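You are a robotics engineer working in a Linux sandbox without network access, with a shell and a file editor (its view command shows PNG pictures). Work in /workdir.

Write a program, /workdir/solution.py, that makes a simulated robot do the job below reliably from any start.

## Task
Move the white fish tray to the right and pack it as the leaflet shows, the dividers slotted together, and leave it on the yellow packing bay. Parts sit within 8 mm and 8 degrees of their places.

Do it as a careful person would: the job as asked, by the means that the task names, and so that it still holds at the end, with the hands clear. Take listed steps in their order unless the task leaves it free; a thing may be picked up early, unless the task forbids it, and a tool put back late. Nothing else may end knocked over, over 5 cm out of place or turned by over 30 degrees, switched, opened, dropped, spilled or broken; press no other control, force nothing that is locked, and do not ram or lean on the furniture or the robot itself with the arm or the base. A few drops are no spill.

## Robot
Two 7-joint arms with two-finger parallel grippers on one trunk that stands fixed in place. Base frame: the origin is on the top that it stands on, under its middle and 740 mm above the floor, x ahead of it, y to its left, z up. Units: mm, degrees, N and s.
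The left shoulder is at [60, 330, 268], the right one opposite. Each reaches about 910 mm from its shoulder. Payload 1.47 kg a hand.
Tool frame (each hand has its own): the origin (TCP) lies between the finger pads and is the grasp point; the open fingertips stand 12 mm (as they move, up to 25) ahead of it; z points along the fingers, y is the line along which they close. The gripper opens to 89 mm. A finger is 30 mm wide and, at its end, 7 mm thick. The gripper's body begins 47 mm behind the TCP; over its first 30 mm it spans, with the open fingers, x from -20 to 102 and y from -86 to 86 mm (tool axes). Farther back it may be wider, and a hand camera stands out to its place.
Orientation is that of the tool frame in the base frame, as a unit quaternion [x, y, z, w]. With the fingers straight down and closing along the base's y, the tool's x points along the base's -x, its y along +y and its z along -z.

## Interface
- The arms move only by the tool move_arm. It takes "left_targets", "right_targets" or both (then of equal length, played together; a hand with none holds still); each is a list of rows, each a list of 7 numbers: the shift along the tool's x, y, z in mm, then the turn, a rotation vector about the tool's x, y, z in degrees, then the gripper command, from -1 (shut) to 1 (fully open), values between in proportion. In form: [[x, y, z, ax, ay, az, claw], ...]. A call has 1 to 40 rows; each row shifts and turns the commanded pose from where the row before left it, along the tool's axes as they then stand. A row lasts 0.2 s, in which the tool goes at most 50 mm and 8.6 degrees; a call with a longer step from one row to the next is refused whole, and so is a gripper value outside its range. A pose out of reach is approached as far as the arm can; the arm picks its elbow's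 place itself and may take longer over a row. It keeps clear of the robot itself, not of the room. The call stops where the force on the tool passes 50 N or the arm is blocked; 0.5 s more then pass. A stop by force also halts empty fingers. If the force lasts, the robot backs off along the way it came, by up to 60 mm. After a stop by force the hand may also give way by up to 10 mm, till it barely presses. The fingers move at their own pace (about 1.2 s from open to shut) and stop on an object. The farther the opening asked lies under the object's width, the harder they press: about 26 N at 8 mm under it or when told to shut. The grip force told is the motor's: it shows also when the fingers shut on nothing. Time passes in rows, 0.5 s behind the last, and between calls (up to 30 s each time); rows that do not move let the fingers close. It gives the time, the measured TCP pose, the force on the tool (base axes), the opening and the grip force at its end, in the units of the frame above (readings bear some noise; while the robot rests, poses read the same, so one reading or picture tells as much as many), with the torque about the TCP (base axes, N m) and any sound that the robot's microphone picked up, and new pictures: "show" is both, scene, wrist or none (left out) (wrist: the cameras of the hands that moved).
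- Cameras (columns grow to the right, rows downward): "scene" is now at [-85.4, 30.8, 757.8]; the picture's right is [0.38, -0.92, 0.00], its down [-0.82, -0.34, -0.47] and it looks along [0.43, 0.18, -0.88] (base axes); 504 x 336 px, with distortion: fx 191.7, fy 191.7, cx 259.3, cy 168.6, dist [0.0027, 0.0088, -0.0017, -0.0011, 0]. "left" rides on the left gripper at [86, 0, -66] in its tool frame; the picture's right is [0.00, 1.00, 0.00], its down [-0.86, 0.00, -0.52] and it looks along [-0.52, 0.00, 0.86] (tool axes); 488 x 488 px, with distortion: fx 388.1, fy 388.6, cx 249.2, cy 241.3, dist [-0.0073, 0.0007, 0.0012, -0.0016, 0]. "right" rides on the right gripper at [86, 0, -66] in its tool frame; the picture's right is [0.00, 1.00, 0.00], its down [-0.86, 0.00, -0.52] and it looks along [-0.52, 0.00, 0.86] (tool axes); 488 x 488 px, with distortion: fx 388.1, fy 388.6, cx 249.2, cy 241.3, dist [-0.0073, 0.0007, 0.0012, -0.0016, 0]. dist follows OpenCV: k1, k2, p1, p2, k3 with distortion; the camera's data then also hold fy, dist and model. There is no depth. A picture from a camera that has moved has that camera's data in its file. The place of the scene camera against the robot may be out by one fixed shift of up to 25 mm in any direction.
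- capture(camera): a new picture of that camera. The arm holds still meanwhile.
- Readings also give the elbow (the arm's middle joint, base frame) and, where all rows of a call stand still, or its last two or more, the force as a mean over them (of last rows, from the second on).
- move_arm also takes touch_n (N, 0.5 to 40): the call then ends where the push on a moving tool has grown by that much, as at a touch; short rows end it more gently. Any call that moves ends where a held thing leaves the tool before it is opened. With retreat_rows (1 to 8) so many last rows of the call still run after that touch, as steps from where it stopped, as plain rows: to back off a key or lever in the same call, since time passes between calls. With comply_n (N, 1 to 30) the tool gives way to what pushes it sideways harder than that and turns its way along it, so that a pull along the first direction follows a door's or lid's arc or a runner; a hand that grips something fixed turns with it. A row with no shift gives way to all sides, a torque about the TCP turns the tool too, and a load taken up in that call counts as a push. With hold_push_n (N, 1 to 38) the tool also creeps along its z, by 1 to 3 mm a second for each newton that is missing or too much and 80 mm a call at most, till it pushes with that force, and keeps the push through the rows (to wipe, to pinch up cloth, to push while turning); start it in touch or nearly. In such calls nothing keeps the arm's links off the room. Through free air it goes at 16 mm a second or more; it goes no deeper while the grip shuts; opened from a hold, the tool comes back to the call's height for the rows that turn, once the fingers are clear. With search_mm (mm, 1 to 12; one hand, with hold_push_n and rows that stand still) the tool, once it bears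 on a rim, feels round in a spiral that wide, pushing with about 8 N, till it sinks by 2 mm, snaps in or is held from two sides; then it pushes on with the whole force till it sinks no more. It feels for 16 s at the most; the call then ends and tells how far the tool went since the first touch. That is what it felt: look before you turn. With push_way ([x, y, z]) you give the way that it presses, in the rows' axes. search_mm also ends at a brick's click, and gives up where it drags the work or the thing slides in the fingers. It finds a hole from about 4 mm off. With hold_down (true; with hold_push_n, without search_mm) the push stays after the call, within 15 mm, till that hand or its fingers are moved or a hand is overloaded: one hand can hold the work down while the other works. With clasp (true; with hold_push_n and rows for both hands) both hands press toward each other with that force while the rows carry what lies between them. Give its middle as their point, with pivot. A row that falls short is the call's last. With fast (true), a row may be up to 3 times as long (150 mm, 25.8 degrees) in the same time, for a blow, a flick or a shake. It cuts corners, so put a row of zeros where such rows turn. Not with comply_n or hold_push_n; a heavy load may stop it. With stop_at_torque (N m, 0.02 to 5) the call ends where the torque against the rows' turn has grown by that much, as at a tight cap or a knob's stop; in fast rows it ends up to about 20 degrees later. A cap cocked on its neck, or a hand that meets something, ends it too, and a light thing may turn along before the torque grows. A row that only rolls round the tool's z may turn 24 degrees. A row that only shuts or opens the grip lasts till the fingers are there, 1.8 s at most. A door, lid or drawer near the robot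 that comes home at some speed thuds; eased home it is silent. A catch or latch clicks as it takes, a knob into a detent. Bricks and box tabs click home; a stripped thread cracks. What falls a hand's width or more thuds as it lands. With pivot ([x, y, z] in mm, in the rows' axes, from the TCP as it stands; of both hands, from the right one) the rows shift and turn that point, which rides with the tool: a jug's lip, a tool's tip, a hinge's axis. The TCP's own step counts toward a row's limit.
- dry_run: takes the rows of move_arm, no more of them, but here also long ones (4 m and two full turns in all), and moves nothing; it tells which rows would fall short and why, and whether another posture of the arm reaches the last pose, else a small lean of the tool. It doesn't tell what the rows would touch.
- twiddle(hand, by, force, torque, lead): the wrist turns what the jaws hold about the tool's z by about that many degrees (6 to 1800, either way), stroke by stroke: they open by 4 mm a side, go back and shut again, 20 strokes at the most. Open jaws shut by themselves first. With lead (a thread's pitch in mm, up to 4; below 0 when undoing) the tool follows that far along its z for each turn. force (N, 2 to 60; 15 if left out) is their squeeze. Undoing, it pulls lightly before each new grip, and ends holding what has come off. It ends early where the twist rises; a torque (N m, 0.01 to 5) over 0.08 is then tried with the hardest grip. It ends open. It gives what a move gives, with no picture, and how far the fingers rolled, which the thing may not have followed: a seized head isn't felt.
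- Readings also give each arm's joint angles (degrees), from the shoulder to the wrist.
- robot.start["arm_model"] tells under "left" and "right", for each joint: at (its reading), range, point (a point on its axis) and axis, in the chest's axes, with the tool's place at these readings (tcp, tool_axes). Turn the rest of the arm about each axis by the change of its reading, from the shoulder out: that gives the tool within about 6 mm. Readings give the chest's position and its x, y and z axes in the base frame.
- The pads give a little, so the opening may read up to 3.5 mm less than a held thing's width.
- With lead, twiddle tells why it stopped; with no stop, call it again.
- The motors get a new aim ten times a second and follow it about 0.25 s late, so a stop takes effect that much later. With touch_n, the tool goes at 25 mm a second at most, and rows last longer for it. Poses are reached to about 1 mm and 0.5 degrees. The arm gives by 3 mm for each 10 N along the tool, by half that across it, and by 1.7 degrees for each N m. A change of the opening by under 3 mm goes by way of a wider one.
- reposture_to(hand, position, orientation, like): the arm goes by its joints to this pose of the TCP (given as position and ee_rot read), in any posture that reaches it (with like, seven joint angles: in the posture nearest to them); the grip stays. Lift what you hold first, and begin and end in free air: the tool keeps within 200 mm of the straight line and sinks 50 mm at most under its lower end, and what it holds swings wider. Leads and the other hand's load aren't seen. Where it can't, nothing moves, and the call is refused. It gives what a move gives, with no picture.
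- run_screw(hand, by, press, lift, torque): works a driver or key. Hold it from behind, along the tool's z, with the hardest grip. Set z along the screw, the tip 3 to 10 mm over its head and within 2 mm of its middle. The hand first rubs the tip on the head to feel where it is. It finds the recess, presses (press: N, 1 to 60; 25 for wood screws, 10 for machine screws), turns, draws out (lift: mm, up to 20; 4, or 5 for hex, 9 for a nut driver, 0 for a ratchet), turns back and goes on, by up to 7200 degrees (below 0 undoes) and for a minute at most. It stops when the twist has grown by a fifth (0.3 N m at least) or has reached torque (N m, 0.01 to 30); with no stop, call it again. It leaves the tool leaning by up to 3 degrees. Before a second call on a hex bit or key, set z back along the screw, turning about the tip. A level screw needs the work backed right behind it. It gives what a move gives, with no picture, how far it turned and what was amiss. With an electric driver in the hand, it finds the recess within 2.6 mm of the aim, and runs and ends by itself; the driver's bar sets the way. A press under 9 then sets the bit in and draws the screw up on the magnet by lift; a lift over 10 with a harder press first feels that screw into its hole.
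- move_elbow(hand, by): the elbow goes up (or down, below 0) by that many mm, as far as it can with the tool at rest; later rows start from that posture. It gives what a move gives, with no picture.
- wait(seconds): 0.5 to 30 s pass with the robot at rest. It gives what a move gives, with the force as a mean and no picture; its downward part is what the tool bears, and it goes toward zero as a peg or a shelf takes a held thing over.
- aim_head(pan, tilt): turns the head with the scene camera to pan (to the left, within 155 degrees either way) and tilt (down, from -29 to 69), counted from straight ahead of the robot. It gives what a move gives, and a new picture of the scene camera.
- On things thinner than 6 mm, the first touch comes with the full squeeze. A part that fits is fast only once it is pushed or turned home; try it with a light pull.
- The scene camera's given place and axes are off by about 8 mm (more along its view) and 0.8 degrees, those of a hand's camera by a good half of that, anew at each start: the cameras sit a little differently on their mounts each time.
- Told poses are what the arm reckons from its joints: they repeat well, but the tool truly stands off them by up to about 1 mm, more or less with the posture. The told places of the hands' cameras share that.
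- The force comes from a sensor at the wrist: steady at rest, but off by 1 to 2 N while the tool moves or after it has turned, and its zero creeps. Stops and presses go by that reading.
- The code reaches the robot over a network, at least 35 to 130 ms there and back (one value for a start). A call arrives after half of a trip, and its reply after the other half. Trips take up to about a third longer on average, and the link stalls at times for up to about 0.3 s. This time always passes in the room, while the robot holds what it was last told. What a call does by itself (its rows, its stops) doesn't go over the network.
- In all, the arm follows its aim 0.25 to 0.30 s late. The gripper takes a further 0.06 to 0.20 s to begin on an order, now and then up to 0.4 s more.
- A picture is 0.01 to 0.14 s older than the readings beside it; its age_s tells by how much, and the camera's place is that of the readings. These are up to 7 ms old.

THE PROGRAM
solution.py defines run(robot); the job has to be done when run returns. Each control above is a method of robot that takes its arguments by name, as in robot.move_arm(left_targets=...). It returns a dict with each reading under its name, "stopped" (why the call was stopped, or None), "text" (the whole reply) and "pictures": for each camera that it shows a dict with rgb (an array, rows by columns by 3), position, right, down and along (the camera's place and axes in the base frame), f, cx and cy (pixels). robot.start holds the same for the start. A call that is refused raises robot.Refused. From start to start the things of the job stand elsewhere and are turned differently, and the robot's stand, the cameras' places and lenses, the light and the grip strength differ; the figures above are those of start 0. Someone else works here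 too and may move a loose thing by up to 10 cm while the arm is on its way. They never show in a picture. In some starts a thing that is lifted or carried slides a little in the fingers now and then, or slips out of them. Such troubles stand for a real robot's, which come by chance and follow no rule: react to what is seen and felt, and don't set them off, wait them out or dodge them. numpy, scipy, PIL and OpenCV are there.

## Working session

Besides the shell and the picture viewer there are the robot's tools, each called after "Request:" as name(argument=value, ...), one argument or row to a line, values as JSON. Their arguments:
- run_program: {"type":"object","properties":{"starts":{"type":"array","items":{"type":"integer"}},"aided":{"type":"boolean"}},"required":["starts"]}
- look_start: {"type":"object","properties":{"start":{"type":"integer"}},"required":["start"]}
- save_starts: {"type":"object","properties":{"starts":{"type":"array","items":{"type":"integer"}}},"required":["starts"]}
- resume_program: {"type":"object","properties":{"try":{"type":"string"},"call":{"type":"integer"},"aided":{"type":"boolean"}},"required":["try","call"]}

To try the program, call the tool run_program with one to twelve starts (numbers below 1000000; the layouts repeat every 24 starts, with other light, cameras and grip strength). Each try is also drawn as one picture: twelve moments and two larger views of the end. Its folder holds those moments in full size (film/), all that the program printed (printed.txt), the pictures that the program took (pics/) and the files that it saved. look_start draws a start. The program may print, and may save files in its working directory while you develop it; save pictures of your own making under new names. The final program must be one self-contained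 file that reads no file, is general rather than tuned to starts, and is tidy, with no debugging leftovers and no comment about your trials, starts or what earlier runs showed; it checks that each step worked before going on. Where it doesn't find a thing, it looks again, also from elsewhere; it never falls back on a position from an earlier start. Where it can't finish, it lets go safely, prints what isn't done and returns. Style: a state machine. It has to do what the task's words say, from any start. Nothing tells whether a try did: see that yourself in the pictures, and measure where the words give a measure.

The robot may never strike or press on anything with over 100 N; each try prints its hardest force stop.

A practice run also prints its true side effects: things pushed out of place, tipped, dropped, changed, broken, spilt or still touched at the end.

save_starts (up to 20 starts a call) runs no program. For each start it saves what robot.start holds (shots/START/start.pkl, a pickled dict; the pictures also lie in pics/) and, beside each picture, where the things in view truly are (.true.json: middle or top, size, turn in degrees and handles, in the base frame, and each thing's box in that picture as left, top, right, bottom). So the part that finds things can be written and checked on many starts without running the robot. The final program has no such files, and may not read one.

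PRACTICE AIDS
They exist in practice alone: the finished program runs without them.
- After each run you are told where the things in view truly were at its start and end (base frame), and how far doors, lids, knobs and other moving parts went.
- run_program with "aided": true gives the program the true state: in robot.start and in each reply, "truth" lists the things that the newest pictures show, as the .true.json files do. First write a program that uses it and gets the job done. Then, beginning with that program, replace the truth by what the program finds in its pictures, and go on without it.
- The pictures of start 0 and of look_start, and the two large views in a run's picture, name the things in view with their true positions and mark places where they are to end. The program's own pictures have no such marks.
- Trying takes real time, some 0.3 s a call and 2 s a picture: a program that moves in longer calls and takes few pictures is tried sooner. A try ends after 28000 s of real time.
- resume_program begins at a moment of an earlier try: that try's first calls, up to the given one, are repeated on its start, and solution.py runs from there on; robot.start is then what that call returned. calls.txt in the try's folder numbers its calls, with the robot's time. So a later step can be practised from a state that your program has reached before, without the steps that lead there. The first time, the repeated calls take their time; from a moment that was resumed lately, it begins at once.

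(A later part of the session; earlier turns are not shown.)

View /workdir/pics/m0.png

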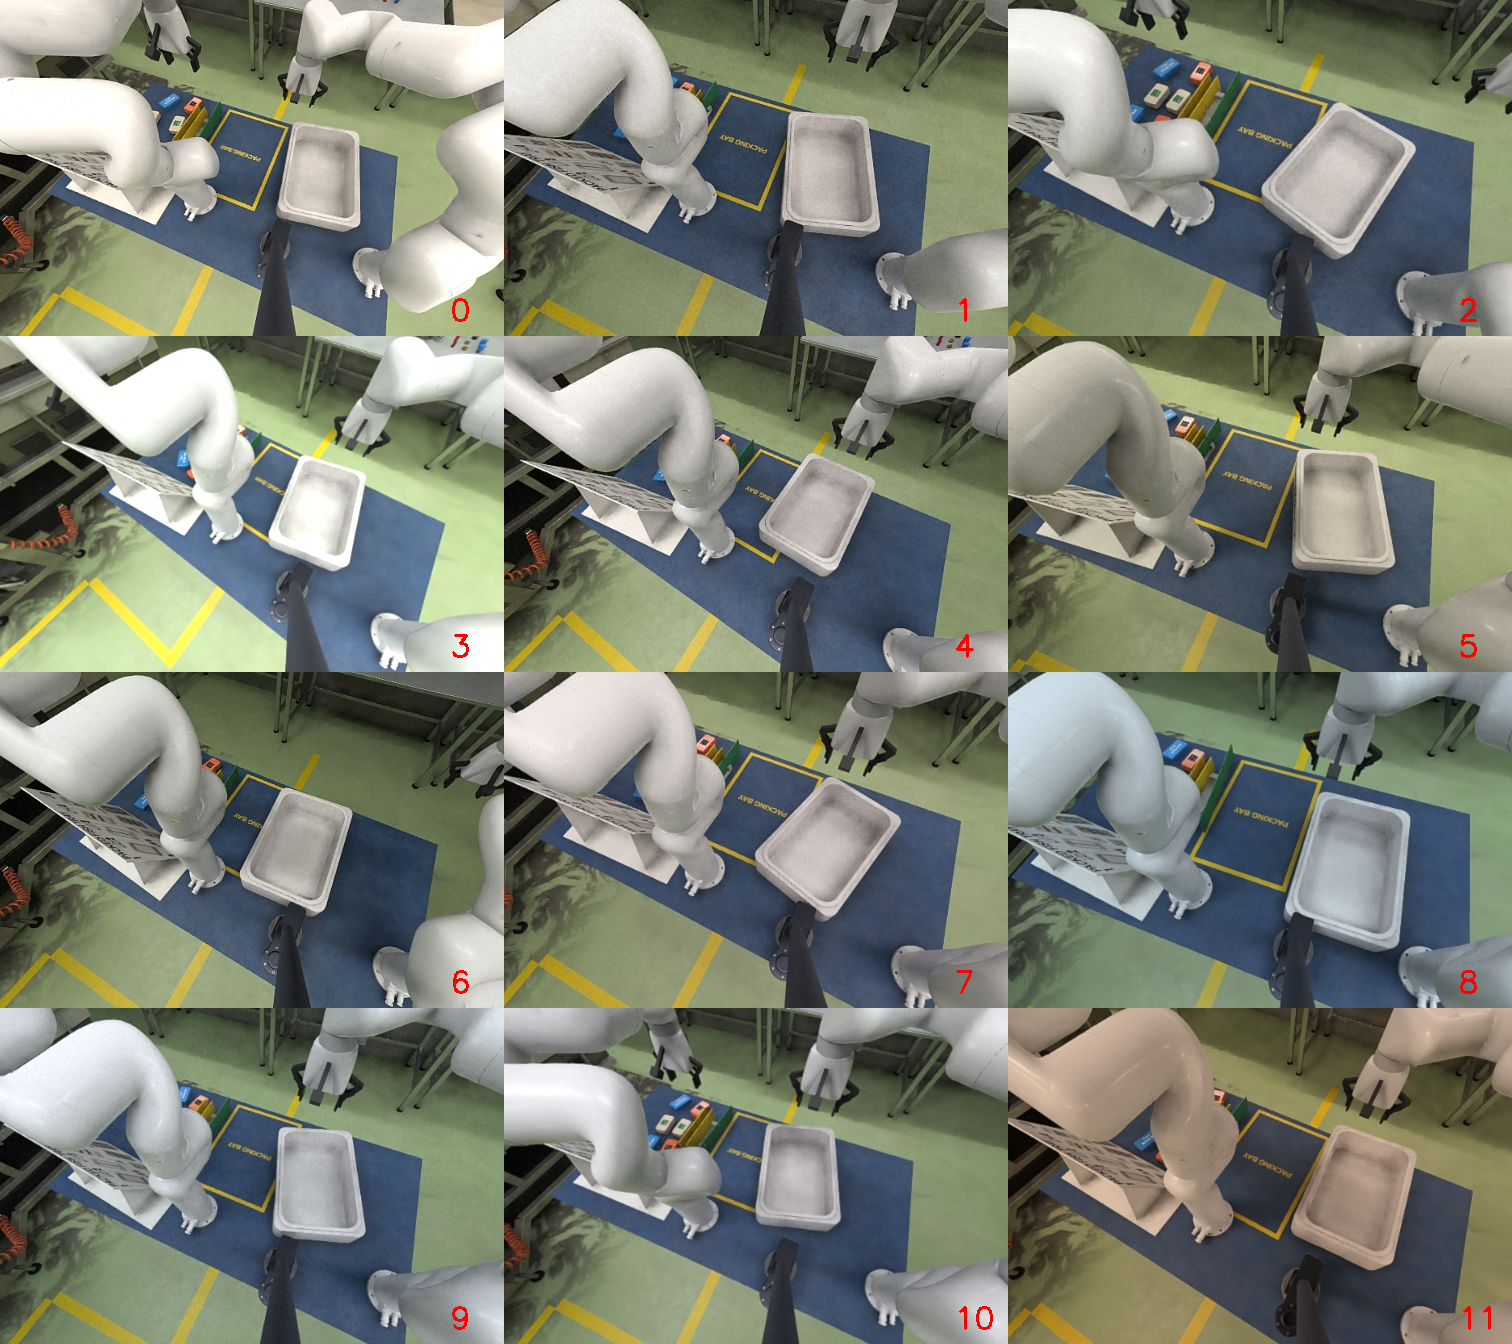

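View /workdir/pics/m1.png

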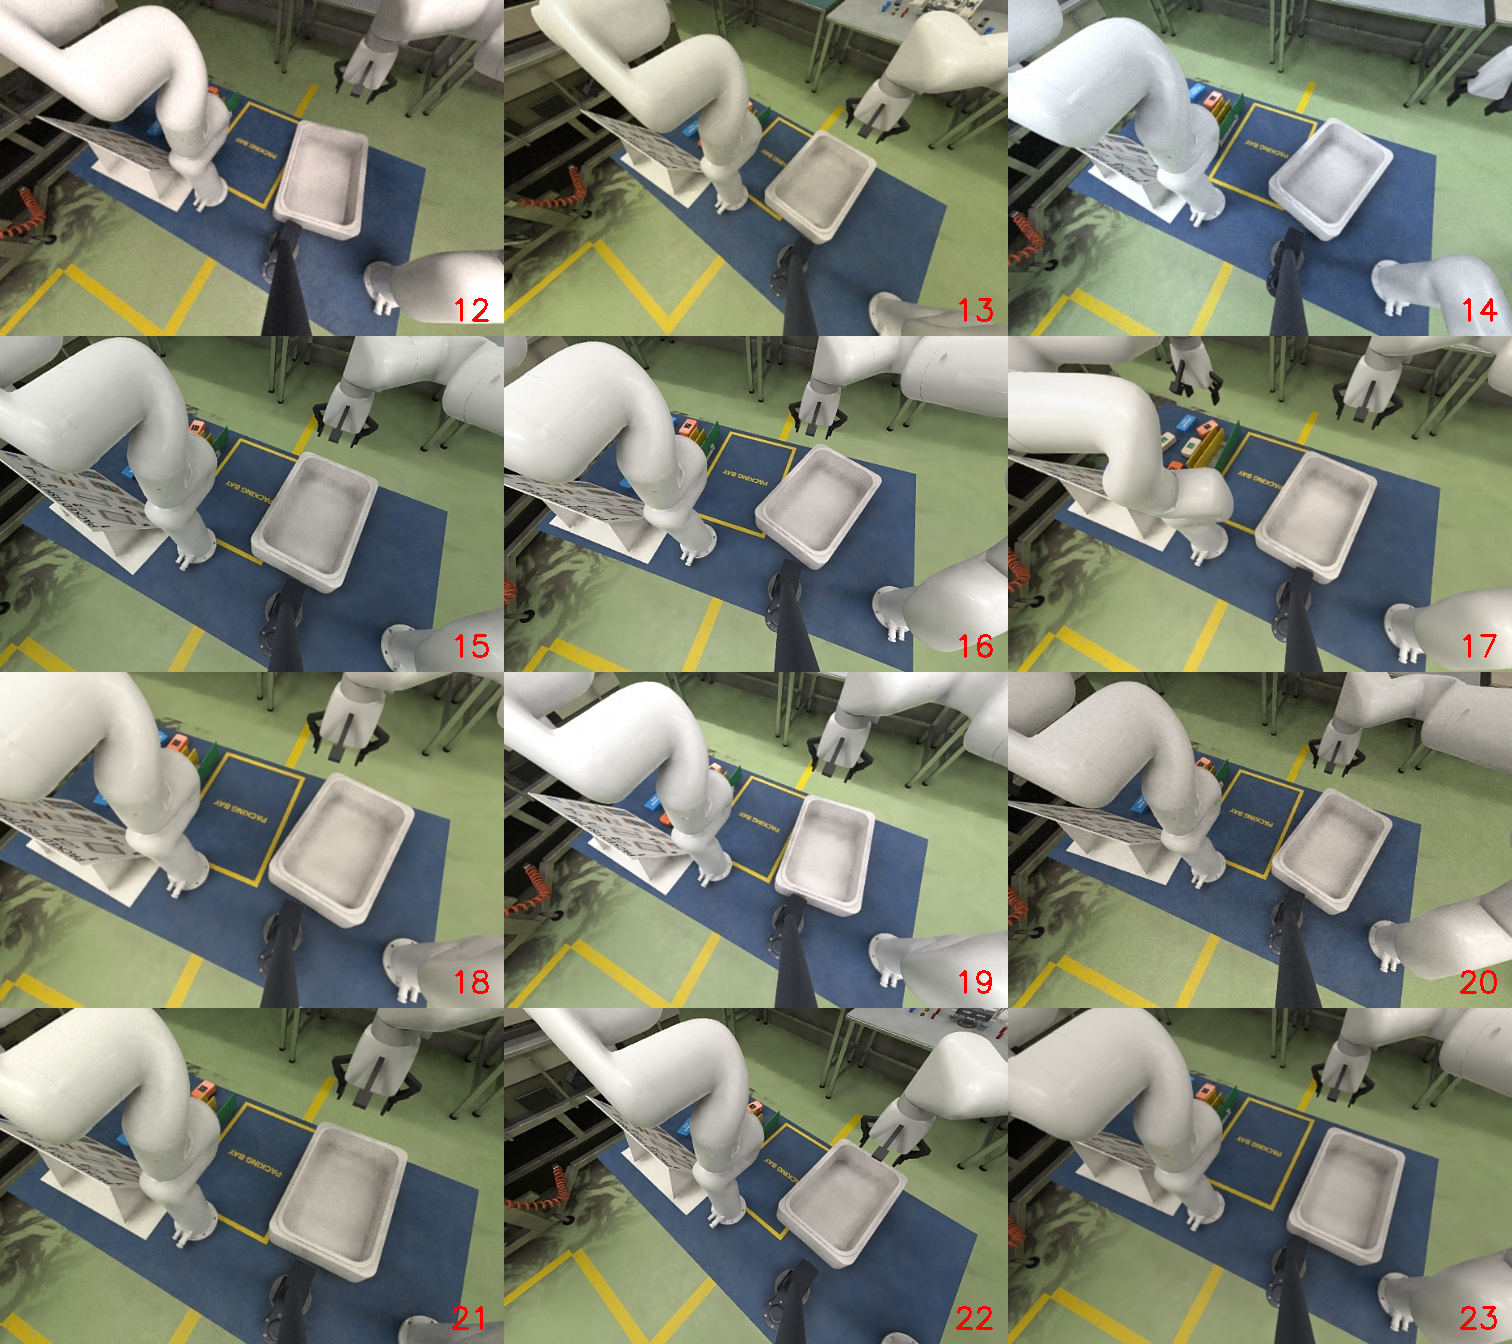

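```bash
cd /workdir && python3 -c "
import pickle
for s in range(24):
    d=pickle.load(open(f'shots/{s}/start.pkl','rb'))
    print(s,d['left_joint angles'],d['right_joint angles'],d['right_ee_rot'])
"
mkdir -p dev && cat > dev/base.py <<'E'
import math, pickle
import numpy as np, cv2
from scipy.spatial.transform import Rotation as Rot

def down(yaw, pitch=0.0, roll=0.0):
    c,s=math.cos(math.radians(yaw)),math.sin(math.radians(yaw))
    R=np.array([[c,s,0],[s,-c,0],[0,0,-1.0]])
    return R@Rot.from_euler('y',pitch,degrees=True).as_matrix()@Rot.from_euler('x',roll,degrees=True).as_matrix()

class Rig:
    def __init__(s,robot):
        s.r=robot; s.last=robot.start; s.claw={'left':1.0,'right':1.0}; s.n=0
    def pose(s,h):
        return np.array(s.last[h+'_position'],float),Rot.from_quat(s.last[h+'_ee_rot']).as_matrix()
    def rows(s,h,ways,step=40,turn=8):
        p,R=s.pose(h); out=[]
        for q,Q in ways:
            q=p if q is None else np.array(q,float); Q=R if Q is None else Q
            rv=Rot.from_matrix(R.T@Q).as_rotvec()
            n=max(1,math.ceil(np.linalg.norm(q-p)/step),math.ceil(np.degrees(np.linalg.norm(rv))/turn))
            d=(q-p)/n; dR=Rot.from_rotvec(rv/n).as_matrix()
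            for i in range(n):
                out.append([*map(float,R.T@d),*map(float,np.degrees(rv/n)),s.claw[h]]); R=R@dR
            p=q
        return out
    def go(s,h,*ways,step=40,turn=8,**kw):
        rows=s.rows(h,ways,step,turn)
        for i in range(0,len(rows),40):
            s.last=s.r.move_arm(**{h+'_targets':rows[i:i+40]},**kw)
            if s.last['stopped']: print('STOP',s.last['stopped']); break
        s.say(h)
        return s.last
    def say(s,h):
        l=s.last
        print(h,l['clock'],l[h+'_position'],np.round(Rot.from_quat(l[h+'_ee_rot']).as_euler('xyz',degrees=True),1),'F',l[h+'_wrist_force'],'T',l[h+'_wrist_torque'],'w',l[h+'_gripper_width'],l[h+'_grip_force'],'j',l[h+'_joint angles'],l.get('sound',''))
    def grip(s,h,w):
        s.claw[h]=max(-1,min(1,w/44.5-1))
        s.last=s.r.move_arm(**{h+'_targets':[[0,0,0,0,0,0,s.claw[h]]]*2}); s.say(h)
    def snap(s,cam,name=''):
        r=s.r.capture(camera=cam); s.n+=1
        pickle.dump({'pic':r['pictures'][cam],'truth':r.get('truth'),'last':{k:v for k,v in s.last.items() if k!='pictures'}},open(f'snap{s.n:02d}_{cam}{name}.pkl','wb'))
        return r
E
cat dev/base.py > solution.py; cat >> solution.py <<'E'
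def run(robot):
    g=Rig(robot)
    g.go('left',([350,600,380],down(100)),([430,620,330],down(0)))
    print(g.last['text'])
    r=g.snap('left'); print(r.keys(), r['text'])
    g.go('left',([300,630,250],down(0,-25)))
    g.snap('left')
    g.go('left',([200,540,200],down(0,-25)))
    g.snap('left')
    g.go('left',([200,720,200],down(0,-25)))
    g.snap('left')
    g.go('left',([350,620,330],down(0,31)))
    g.snap('left')
    g.go('left',([335,300,200],down(-90,-10)))
    g.snap('left')
    g.go('left',([335,680,170],down(90,-10)))
    g.snap('left')
    g.go('right',([400,-50,330],down(90)),([400,-50,330],down(0)))
    g.snap('right')
    g.go('right',([290,-150,300],down(-90)))
    g.snap('right')
    g.snap('scene')
E
```

```text
0 [-36.0, -25.9, 9.0, 123.1, 4.0, 82.6, 151.5] [42.1, 25.2, 4.1, 83.0, -1.8, 71.9, -133.7] [0.0, 1.0, 0.0, 0.0]
1 [-86.6, -15.2, -1.9, 115.0, -0.5, 80.2, 91.7] [30.6, 9.3, 10.2, 88.2, -1.6, 82.7, -139.1] [0.0, 1.0, 0.0, -0.001]
2 [-32.0, -20.0, 3.4, 124.3, 1.2, 75.6, 150.9] [104.7, -38.0, -88.9, 111.2, -39.8, 74.1, -151.0] [0.0, 1.0, 0.0, 0.0]
3 [-86.8, -15.2, -1.7, 114.7, -0.4, 80.5, 91.6] [41.1, 17.7, 4.9, 90.2, -1.5, 72.2, -133.7] [0.0, 1.0, 0.0, 0.0]
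4 [-87.3, -15.1, -1.3, 114.3, -0.3, 80.9, 91.5] [38.4, 14.9, 5.8, 93.4, -1.6, 71.7, -135.5] [0.0, 1.0, 0.0, 0.0]
5 [-86.8, -15.0, -1.8, 123.5, -0.5, 71.4, 91.6] [41.2, 17.5, 4.6, 90.5, -1.4, 72.0, -133.9] [0.0, 1.0, 0.001, 0.0]
6 [-87.1, -15.4, -1.6, 118.8, -0.4, 76.5, 91.6] [35.9, 38.1, -49.3, 85.2, 29.8, 70.4, 162.6] [0.0, 1.0, 0.0, 0.0]
7 [-86.7, -15.2, -1.8, 121.6, -0.5, 73.6, 91.6] [44.5, 4.3, 4.8, 101.0, -0.3, 74.7, -130.7] [-0.001, 1.0, 0.0, 0.0]
8 [-89.0, -15.0, 0.1, 123.5, 0.0, 71.5, 91.2] [42.9, 2.6, 5.0, 106.1, -0.2, 71.3, -132.1] [-0.001, 1.0, 0.0, 0.0]
9 [-87.9, -14.7, -0.9, 125.0, -0.2, 69.7, 91.4] [45.8, 6.4, 4.8, 91.9, -0.5, 81.7, -129.3] [0.0, 1.0, 0.0, 0.0]
10 [-31.7, -19.5, 3.8, 126.7, 1.4, 72.7, 151.5] [45.2, 5.8, 5.0, 91.6, -0.5, 82.6, -129.8] [-0.001, 1.0, 0.0, 0.0]
11 [-87.6, -14.9, -1.1, 123.5, -0.3, 71.5, 91.4] [36.7, 14.5, 7.2, 95.2, -1.9, 70.5, -135.6] [0.0, 1.0, 0.0, 0.0]
12 [-88.5, -15.0, -0.3, 123.0, -0.1, 72.1, 91.3] [31.4, 9.5, 9.6, 94.0, -1.6, 76.7, -138.7] [0.0, 1.0, 0.0, 0.0]
13 [-86.8, -15.0, -1.8, 122.5, -0.5, 72.6, 91.6] [44.1, 3.8, 4.8, 98.6, -0.4, 77.5, -131.0] [0.0, 1.0, 0.0, 0.001]
14 [-88.2, -15.2, -0.5, 121.6, -0.1, 73.5, 91.3] [107.9, -48.6, -76.9, 100.0, -47.0, 93.0, -145.9] [0.0, 1.0, 0.0, 0.0]
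15 [-87.4, -15.1, -1.2, 122.6, -0.4, 72.3, 91.5] [40.0, 16.2, 4.9, 92.9, -1.4, 71.0, -134.8] [0.001, 1.0, 0.0, -0.001]
16 [-87.2, -15.3, -1.4, 119.5, -0.4, 75.7, 91.5] [39.9, 16.6, 5.0, 94.9, -1.5, 68.6, -134.8] [0.0, 1.0, 0.0, 0.0]
17 [-29.2, -17.3, 4.6, 125.6, 1.4, 71.7, 154.7] [30.3, 10.4, 11.6, 90.0, -2.1, 79.9, -137.9] [0.0, 1.0, 0.0, 0.0]
18 [-87.8, -14.7, -1.0, 125.3, -0.2, 69.4, 91.4] [43.0, 2.5, 5.0, 102.6, -0.2, 74.9, -132.0] [0.0, 1.0, 0.0, 0.0]
19 [-86.7, -15.2, -1.8, 114.3, -0.5, 80.9, 91.6] [44.9, 7.3, 6.5, 93.4, -0.8, 79.4, -128.6] [-0.002, 1.0, 0.0, -0.001]
20 [-88.0, -14.3, -0.8, 127.1, -0.2, 67.2, 91.4] [36.5, 14.5, 7.2, 96.9, -1.9, 68.7, -135.9] [0.0, 1.0, 0.001, 0.0]
21 [-87.3, -15.2, -1.3, 114.3, -0.3, 80.9, 91.5] [44.5, 3.8, 4.4, 95.8, -0.3, 80.4, -131.2] [0.0, 1.0, 0.0, 0.0]
22 [-86.8, -15.1, -1.8, 121.4, -0.5, 73.8, 91.7] [42.3, 2.8, 5.8, 105.6, -0.3, 71.6, -131.9] [-0.001, 1.0, 0.0, 0.0]
23 [-86.7, -15.2, -1.8, 121.4, -0.5, 73.8, 91.6] [39.9, 16.5, 5.5, 90.1, -1.6, 73.4, -134.3] [0.0, 1.0, 0.001, 0.0]
```

Request:
run_program(
  starts=[1],
  aided=true,
)

```text
start 1: the program ran to its end; ended at 29 s after 19 calls; force stops 0; side effects: fish pack leaflet is still touched; picture: runs/004_start1/film.png
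truly, at the start (base frame, mm): yellow packing bay top [315.0, 275.0, 0.0], turned 90.0 degrees; white fish tray middle [288.0, -43.0, 55.0], turned -164.0 degrees; long divider middle [335.0, 471.0, 41.0], turned -180.0 degrees; short divider middle [335.0, 505.0, 41.0], turned -180.0 degrees; short divider middle [335.0, 539.0, 41.0], turned -180.0 degrees; salmon portion middle [451.0, 602.0, 15.0], turned 175.0 degrees; cod portion middle [337.0, 719.0, 15.0], turned 175.0 degrees; small ice pack middle [461.0, 693.0, 12.0], turned 174.0 degrees; salmon portion middle [189.0, 593.0, 15.0], turned -169.0 degrees; cod portion middle [317.0, 635.0, 15.0], turned 177.0 degrees; small ice pack middle [212.0, 726.0, 12.0], turned -175.0 degrees; leaflet middle [1.0, 631.0, 133.0], turned 88.0 degrees
truly, at the end (base frame, mm): yellow packing bay top [315.0, 275.0, 0.0], turned 90.0 degrees; white fish tray middle [288.0, -43.0, 55.0], turned -164.0 degrees; long divider middle [335.0, 471.0, 41.0], turned -180.0 degrees; short divider middle [335.0, 505.0, 41.0], turned -180.0 degrees; short divider middle [335.0, 539.0, 41.0], turned -180.0 degrees; salmon portion middle [451.0, 602.0, 15.0], turned 175.0 degrees; cod portion middle [337.0, 719.0, 15.0], turned 175.0 degrees; small ice pack middle [461.0, 693.0, 12.0], turned 174.0 degrees; salmon portion middle [189.0, 593.0, 15.0], turned -169.0 degrees; cod portion middle [317.0, 635.0, 15.0], turned 177.0 degrees; small ice pack middle [212.0, 726.0, 12.0], turned -175.0 degrees; leaflet middle [4.0, 633.0, 133.0], turned 88.0 degrees
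left 5.4 [430.3, 619.9, 330.0] [ 1.8e+02  2.0e-01 -1.0e-01] F [-7.7, -8.4, -1.2] T [1.31, -1.18, -0.05] w 88.8 0.1 j [-47.1, -1.7, 8.9, 102.0, 0.2, 79.8, -38.3] 
clock: 5.4
left_position: [430.3, 619.9, 330.0]
left_ee_rot: [1.0, -0.001, -0.002, 0.0]
left_wrist_force: [-7.7, -8.4, -1.2]
left_wrist_torque: [1.31, -1.18, -0.05]
left_gripper_width: 88.8
left_grip_force: 0.1
left_joint angles: [-47.1, -1.7, 8.9, 102.0, 0.2, 79.8, -38.3]
left_elbow: [95.0, 356.0, 561.9]
right_position: [463.1, 4.4, 334.9]
right_ee_rot: [0.0, 1.0, 0.0, 0.0]
right_wrist_force: [0.0, -0.1, -0.1]
right_wrist_torque: [0.0, 0.01, 0.0]
right_gripper_width: 88.8
right_grip_force: 0.1
right_joint angles: [30.6, 9.3, 10.2, 88.2, -1.6, 82.7, -139.1]
right_elbow: [139.9, -272.1, 549.2]
left joints allow a turn about the tool's z of: [130.0, -210.0]
chest position: [-0.1, 0.0, 268.0]
chest axes: [[1.0, 0.0, 0.0], [0.0, 1.0, 0.0], [0.0, 0.0, 1.0]]
head pan, tilt: [21.5, 63.9]
dict_keys(['stopped', 'text', 'taken', 'truth', 'pictures']) taken
left 7.1 [299.9, 630.5, 250.3] [-179.9   24.8    0.2] F [-8.4, -7.0, -0.9] T [1.01, -1.11, -0.48] w 88.8 0.1 j [-47.9, -2.6, 6.4, 115.7, -15.9, 86.1, -37.5] 
left 8.8 [200.5, 539.2, 199.6] [-1.80e+02  2.48e+01  1.00e-01] F [-7.8, -6.6, -0.8] T [0.95, -1.04, -0.47] w 88.8 0.0 j [-52.5, -27.4, 10.2, 147.0, -12.6, 78.4, -39.5] 
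left 10.5 [200.1, 720.9, 200.3] [ 1.798e+02  2.510e+01 -1.000e-01] F [-7.6, -7.1, -1.1] T [1.01, -0.99, -0.49] w 88.8 0.0 j [-59.3, 1.0, 0.2, 120.9, -22.1, 73.1, -49.8] 
left 12.8 [349.7, 618.9, 329.7] [-179.9  -30.7   -0.4] F [-6.0, -9.0, -0.7] T [1.19, -0.85, 0.66] w 88.8 0.1 j [-51.6, -28.1, -4.5, 134.7, 27.3, 58.2, -67.7] 
left 16.2 [336.6, 299.8, 199.7] [-179.9   10.1  -90.2] F [-5.3, -5.3, -0.7] T [0.82, -0.8, -0.17] w 88.8 0.0 j [-20.8, -42.3, 31.0, 153.5, 11.3, 65.2, -91.9] 
STOP stopped in row 14 (left hand): the arm was blocked (upper arm on something outside); the commanded pose is now the measured one
left 19.6 [333.6, 505.2, 183.9] [-179.6   10.9  172.9] F [-0.1, 1.1, 0.9] T [-0.16, 0.03, -0.03] w 88.8 0.0 j [35.2, -72.5, -60.5, 151.1, -56.5, 77.0, -176.7] 
right 25.2 [399.7, -49.9, 330.0] [-1.8e+02 -1.0e-01 -3.0e-01] F [1.0, 0.0, 0.4] T [0.01, 0.21, 0.1] w 88.8 0.0 j [23.2, -7.9, 15.1, 108.5, 2.0, 79.1, 38.1] 
right 28.3 [291.0, -150.6, 299.4] [-180.     0.2  -89.7] F [0.2, -0.3, 0.4] T [0.05, 0.09, 0.06] w 88.8 0.0 j [11.9, -39.8, 18.9, 137.4, 12.2, 80.9, 114.3]
```

```bash
cd /workdir && ls -R runs/004_start1 | head -60; cat > dev/mont.py <<'E'
import sys,pickle,cv2,numpy as np
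def load(f):
    if f.endswith('.pkl'): return pickle.load(open(f,'rb'))['pic']['rgb'][:,:,::-1].copy()
    return cv2.imread(f)
def mont(ims,cols,sc=1):
    ims=[cv2.resize(i,None,fx=sc,fy=sc,interpolation=cv2.INTER_CUBIC if sc>1 else cv2.INTER_AREA) for i in ims]
    h=max(i.shape[0] for i in ims);w=max(i.shape[1] for i in ims)
    rows=-(-len(ims)//cols); M=np.zeros((rows*h,cols*w,3),np.uint8)
    for k,i in enumerate(ims): M[k//cols*h:k//cols*h+i.shape[0],k%cols*w:k%cols*w+i.shape[1]]=i
    return M
if __name__=='__main__':
    out,cols,sc=sys.argv[1],int(sys.argv[2]),float(sys.argv[3])
    ims=[]
    for f in sys.argv[4:]:
        i=load(f); cv2.putText(i,f.replace('runs/','')[-40:],(2,i.shape[0]-4),0,0.4,(0,0,255),1); ims.append(i)
    cv2.imwrite(out,mont(ims,cols,sc))
E
python3 dev/mont.py pics/a.png 2 1.7 runs/004_start1/snap0[1-4]*; python3 dev/mont.py pics/b.png 3 1.2 runs/004_start1/snap0[5-9]* runs/004_start1/snap10*
```

```text
runs/004_start1:
calls.txt
film
film.png
pics
printed.txt
snap01_left.pkl
snap02_left.pkl
snap03_left.pkl
snap04_left.pkl
snap05_left.pkl
snap06_left.pkl
snap07_left.pkl
snap08_right.pkl
snap09_right.pkl
snap10_scene.pkl
solution.py

runs/004_start1/film:
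00_0s.png
01_5s.png
02_5s.png
03_11s.png
04_11s.png
05_16s.png
06_16s.png
07_25s.png
08_25s.png
09_29s.png
10_29s.png
11_29s.png

runs/004_start1/pics:
000_left.json
000_left.png
000_right.json
000_right.png
000_scene.json
000_scene.png
003_left.json
003_left.png
005_left.json
005_left.png
007_left.json
007_left.png
010_left.json
010_left.png
012_left.json
012_left.png
015_left.json
015_left.png
017_left.json
017_left.png
020_right.json
020_right.png
022_right.json
022_right.png
023_scene.json
023_scene.png
```

View /workdir/pics/a.png

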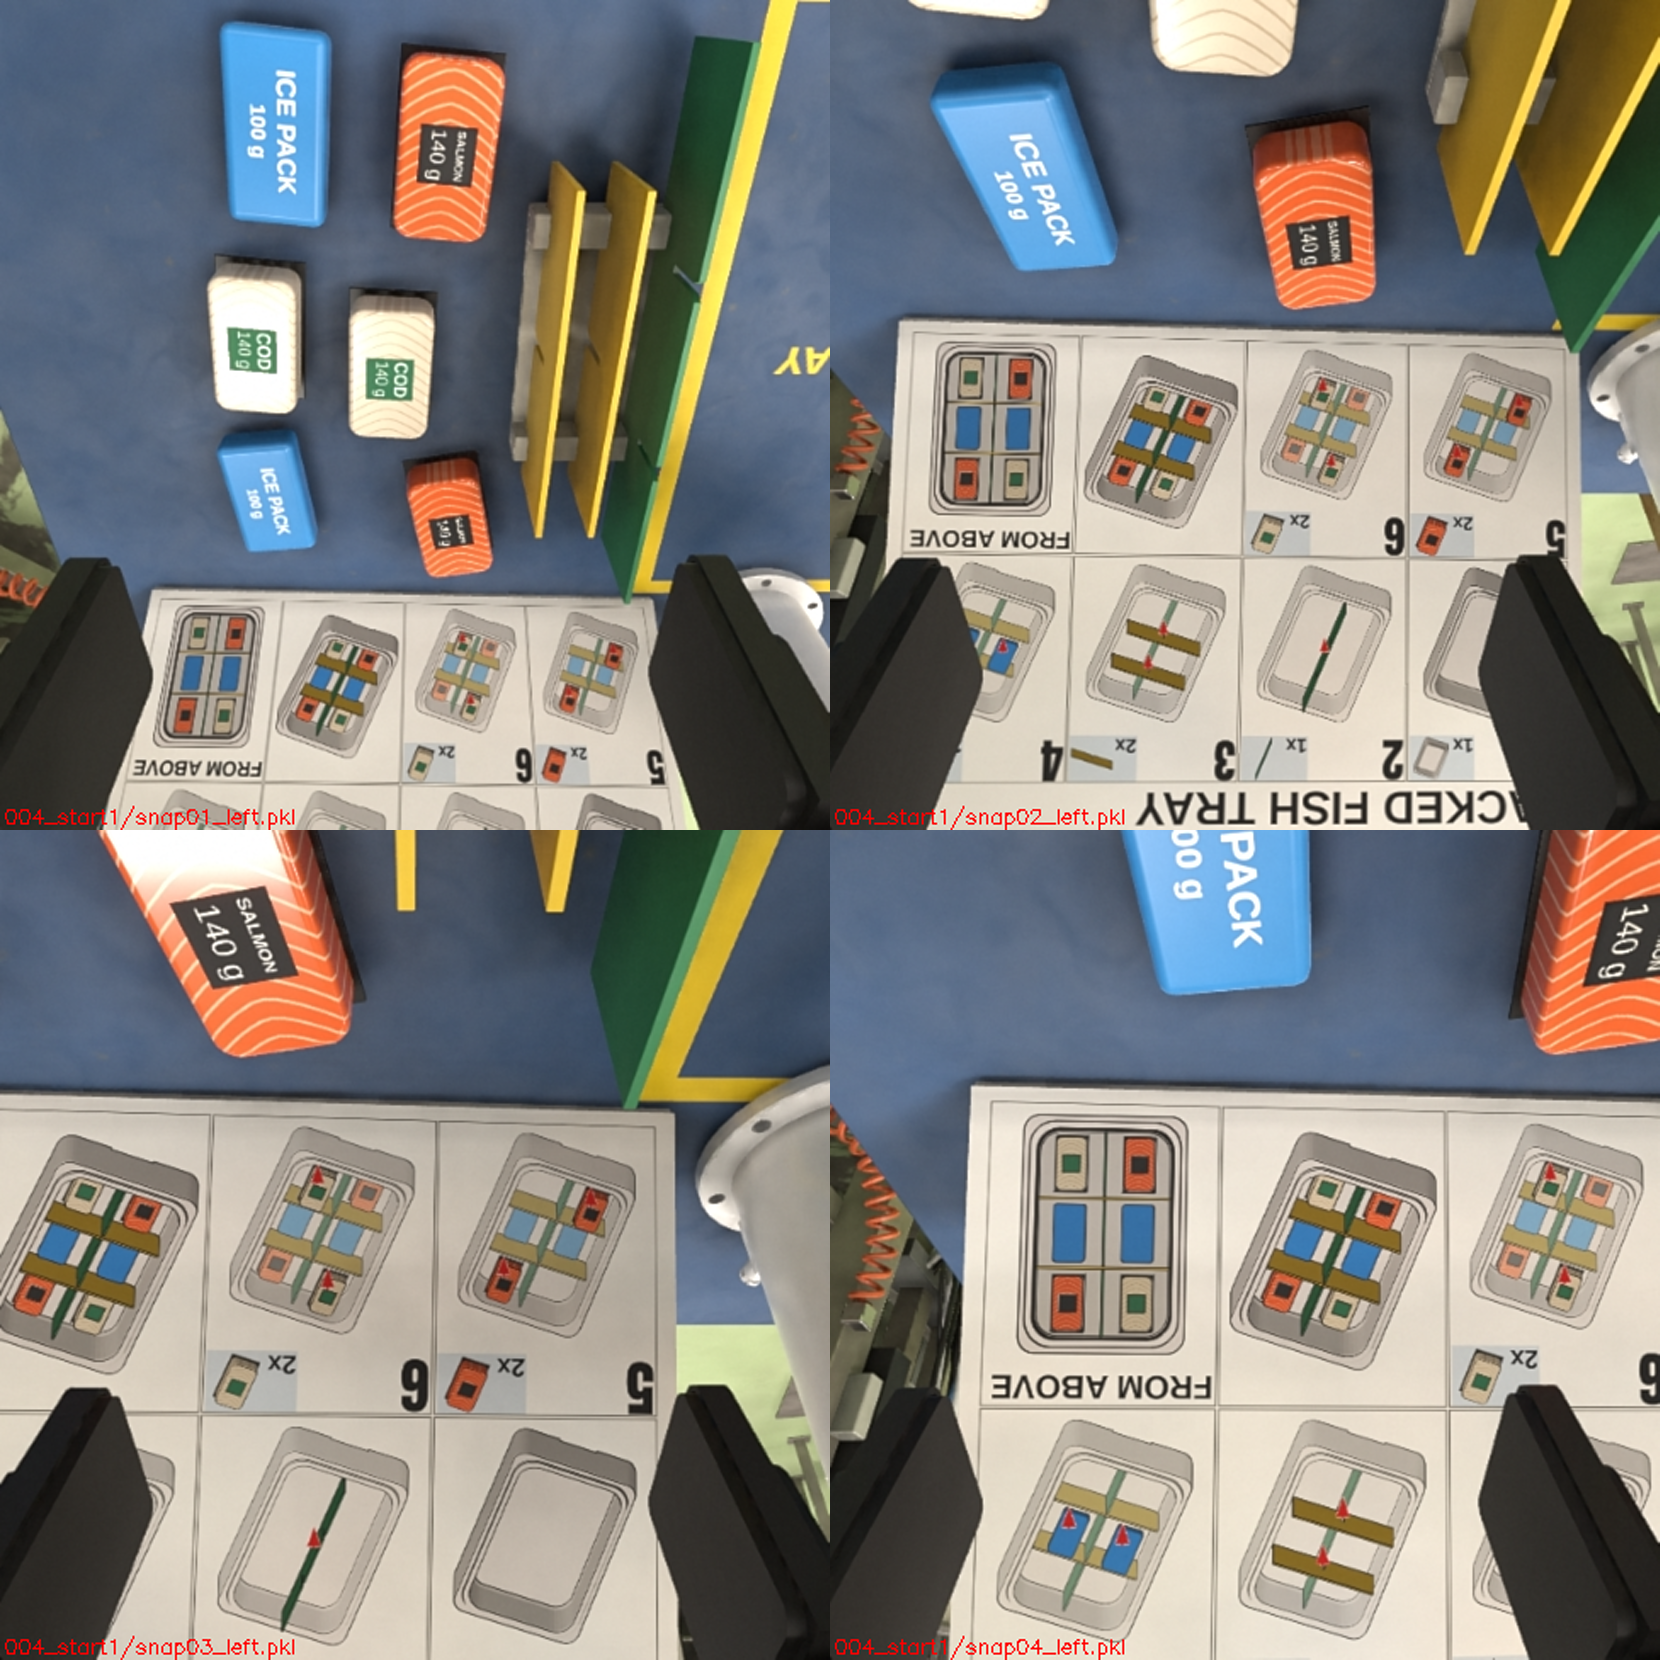

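View /workdir/pics/b.png

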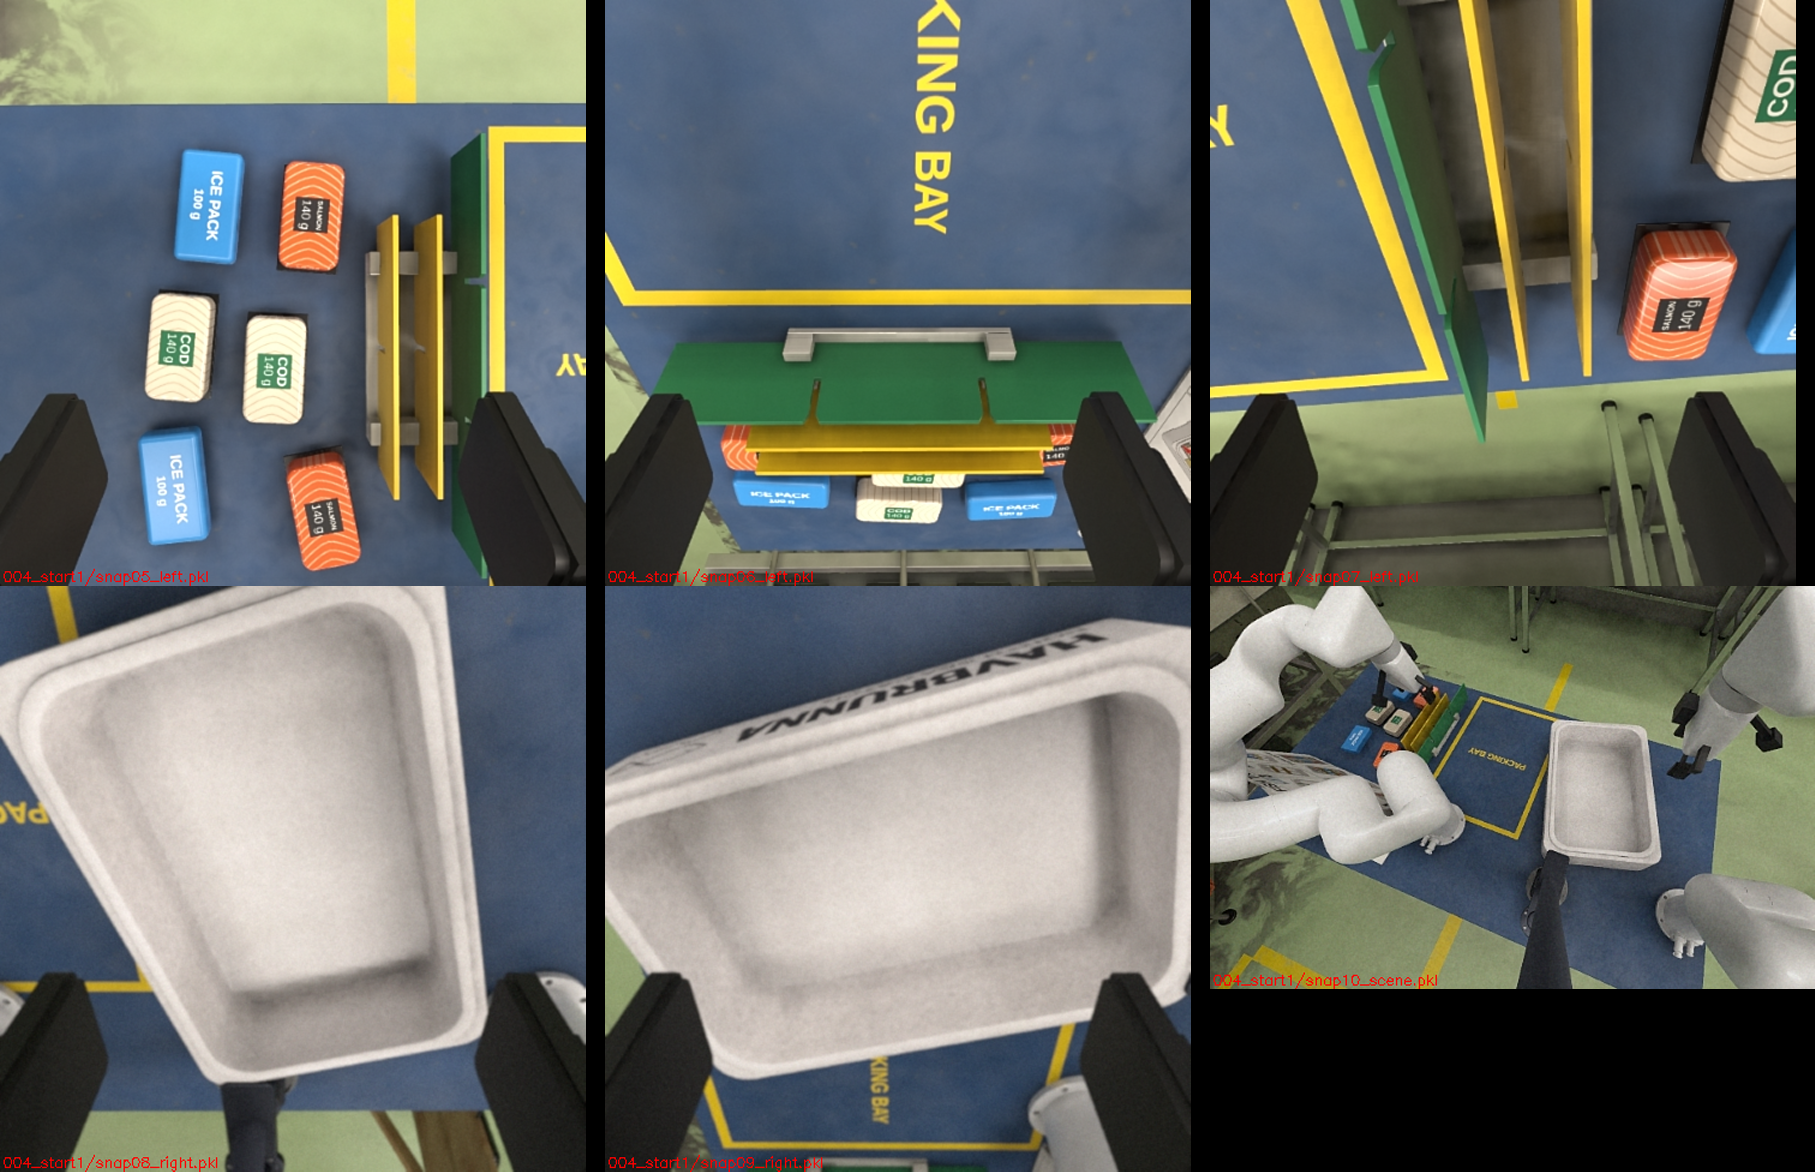

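View /workdir/runs/004_start1/film.png

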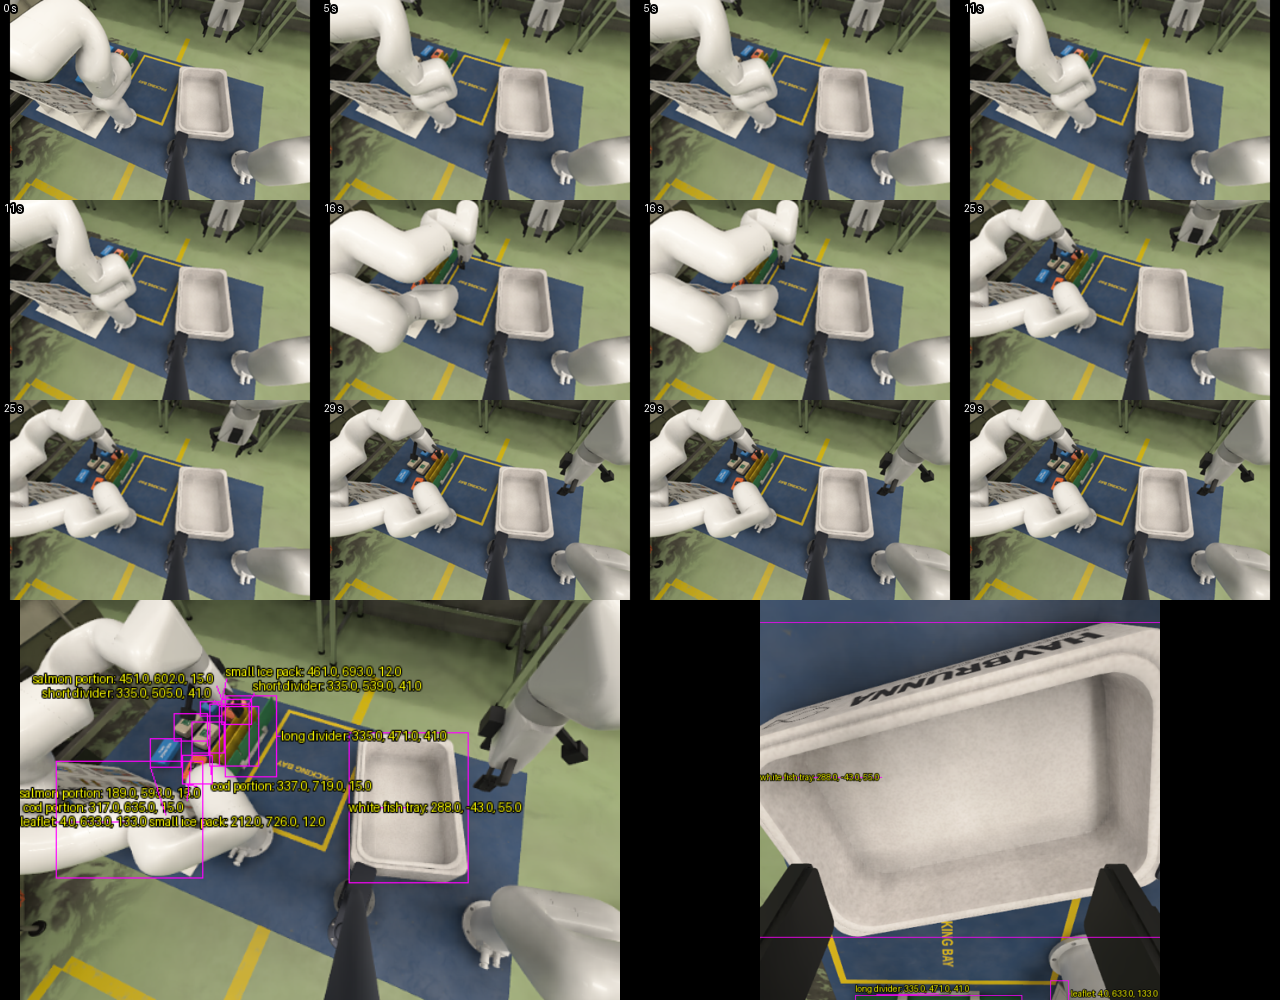

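```bash
cd /workdir && cat runs/004_start1/calls.txt | cut -c1-200; python3 -c "
import pickle
d=pickle.load(open('runs/004_start1/snap01_left.pkl','rb'))
for t in d['truth']: print(t)
"
```

```text
1 5.4 s move_arm
2 5.5 s capture
3 7.1 s move_arm
4 7.2 s capture
5 8.8 s move_arm
6 8.9 s capture
7 10.5 s move_arm
8 10.6 s capture
9 12.8 s move_arm
10 13.0 s capture
11 16.2 s move_arm
12 16.3 s capture
13 19.6 s move_arm
14 19.7 s capture
15 25.2 s move_arm
16 25.3 s capture
17 28.3 s move_arm
18 28.4 s capture
19 28.5 s capture
{'name': 'yellow packing bay', 'top': [315.0, 275.0, 0.0], 'size': [320.0, 444.0], 'yaw': 90.0}
{'name': 'white fish tray', 'centre': [288.0, -43.0, 55.0], 'size': [400.0, 275.0, 110.0], 'yaw': -164.0, 'tilt': 0, 'foot_top_z': [0.0, 110.0]}
{'name': 'long divider', 'centre': [335.0, 471.0, 41.0], 'size': [344.0, 4.0, 70.0], 'yaw': -180.0, 'tilt': 0, 'foot_top_z': [6.0, 76.0]}
{'name': 'short divider', 'centre': [335.0, 505.0, 41.0], 'size': [219.0, 4.0, 70.0], 'yaw': -180.0, 'tilt': 0, 'foot_top_z': [6.0, 76.0]}
{'name': 'short divider', 'centre': [335.0, 539.0, 41.0], 'size': [219.0, 4.0, 70.0], 'yaw': -180.0, 'tilt': 0, 'foot_top_z': [6.0, 76.0]}
{'name': 'salmon portion', 'centre': [451.0, 602.0, 15.0], 'size': [98.0, 56.0, 30.0], 'yaw': 175.0, 'tilt': 0, 'foot_top_z': [0.0, 30.0]}
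{'name': 'cod portion', 'centre': [337.0, 719.0, 15.0], 'size': [98.0, 56.0, 30.0], 'yaw': 175.0, 'tilt': 0, 'foot_top_z': [0.0, 30.0]}
{'name': 'small ice pack', 'centre': [461.0, 693.0, 12.0], 'size': [98.0, 54.0, 24.0], 'yaw': 174.0, 'tilt': 0, 'foot_top_z': [0.0, 24.0]}
{'name': 'salmon portion', 'centre': [189.0, 593.0, 15.0], 'size': [98.0, 56.0, 30.0], 'yaw': -169.0, 'tilt': 0, 'foot_top_z': [0.0, 30.0]}
{'name': 'cod portion', 'centre': [317.0, 635.0, 15.0], 'size': [98.0, 56.0, 30.0], 'yaw': 177.0, 'tilt': 0, 'foot_top_z': [0.0, 30.0]}
{'name': 'small ice pack', 'centre': [212.0, 726.0, 12.0], 'size': [98.0, 54.0, 24.0], 'yaw': -175.0, 'tilt': 0, 'foot_top_z': [0.0, 24.0]}
```

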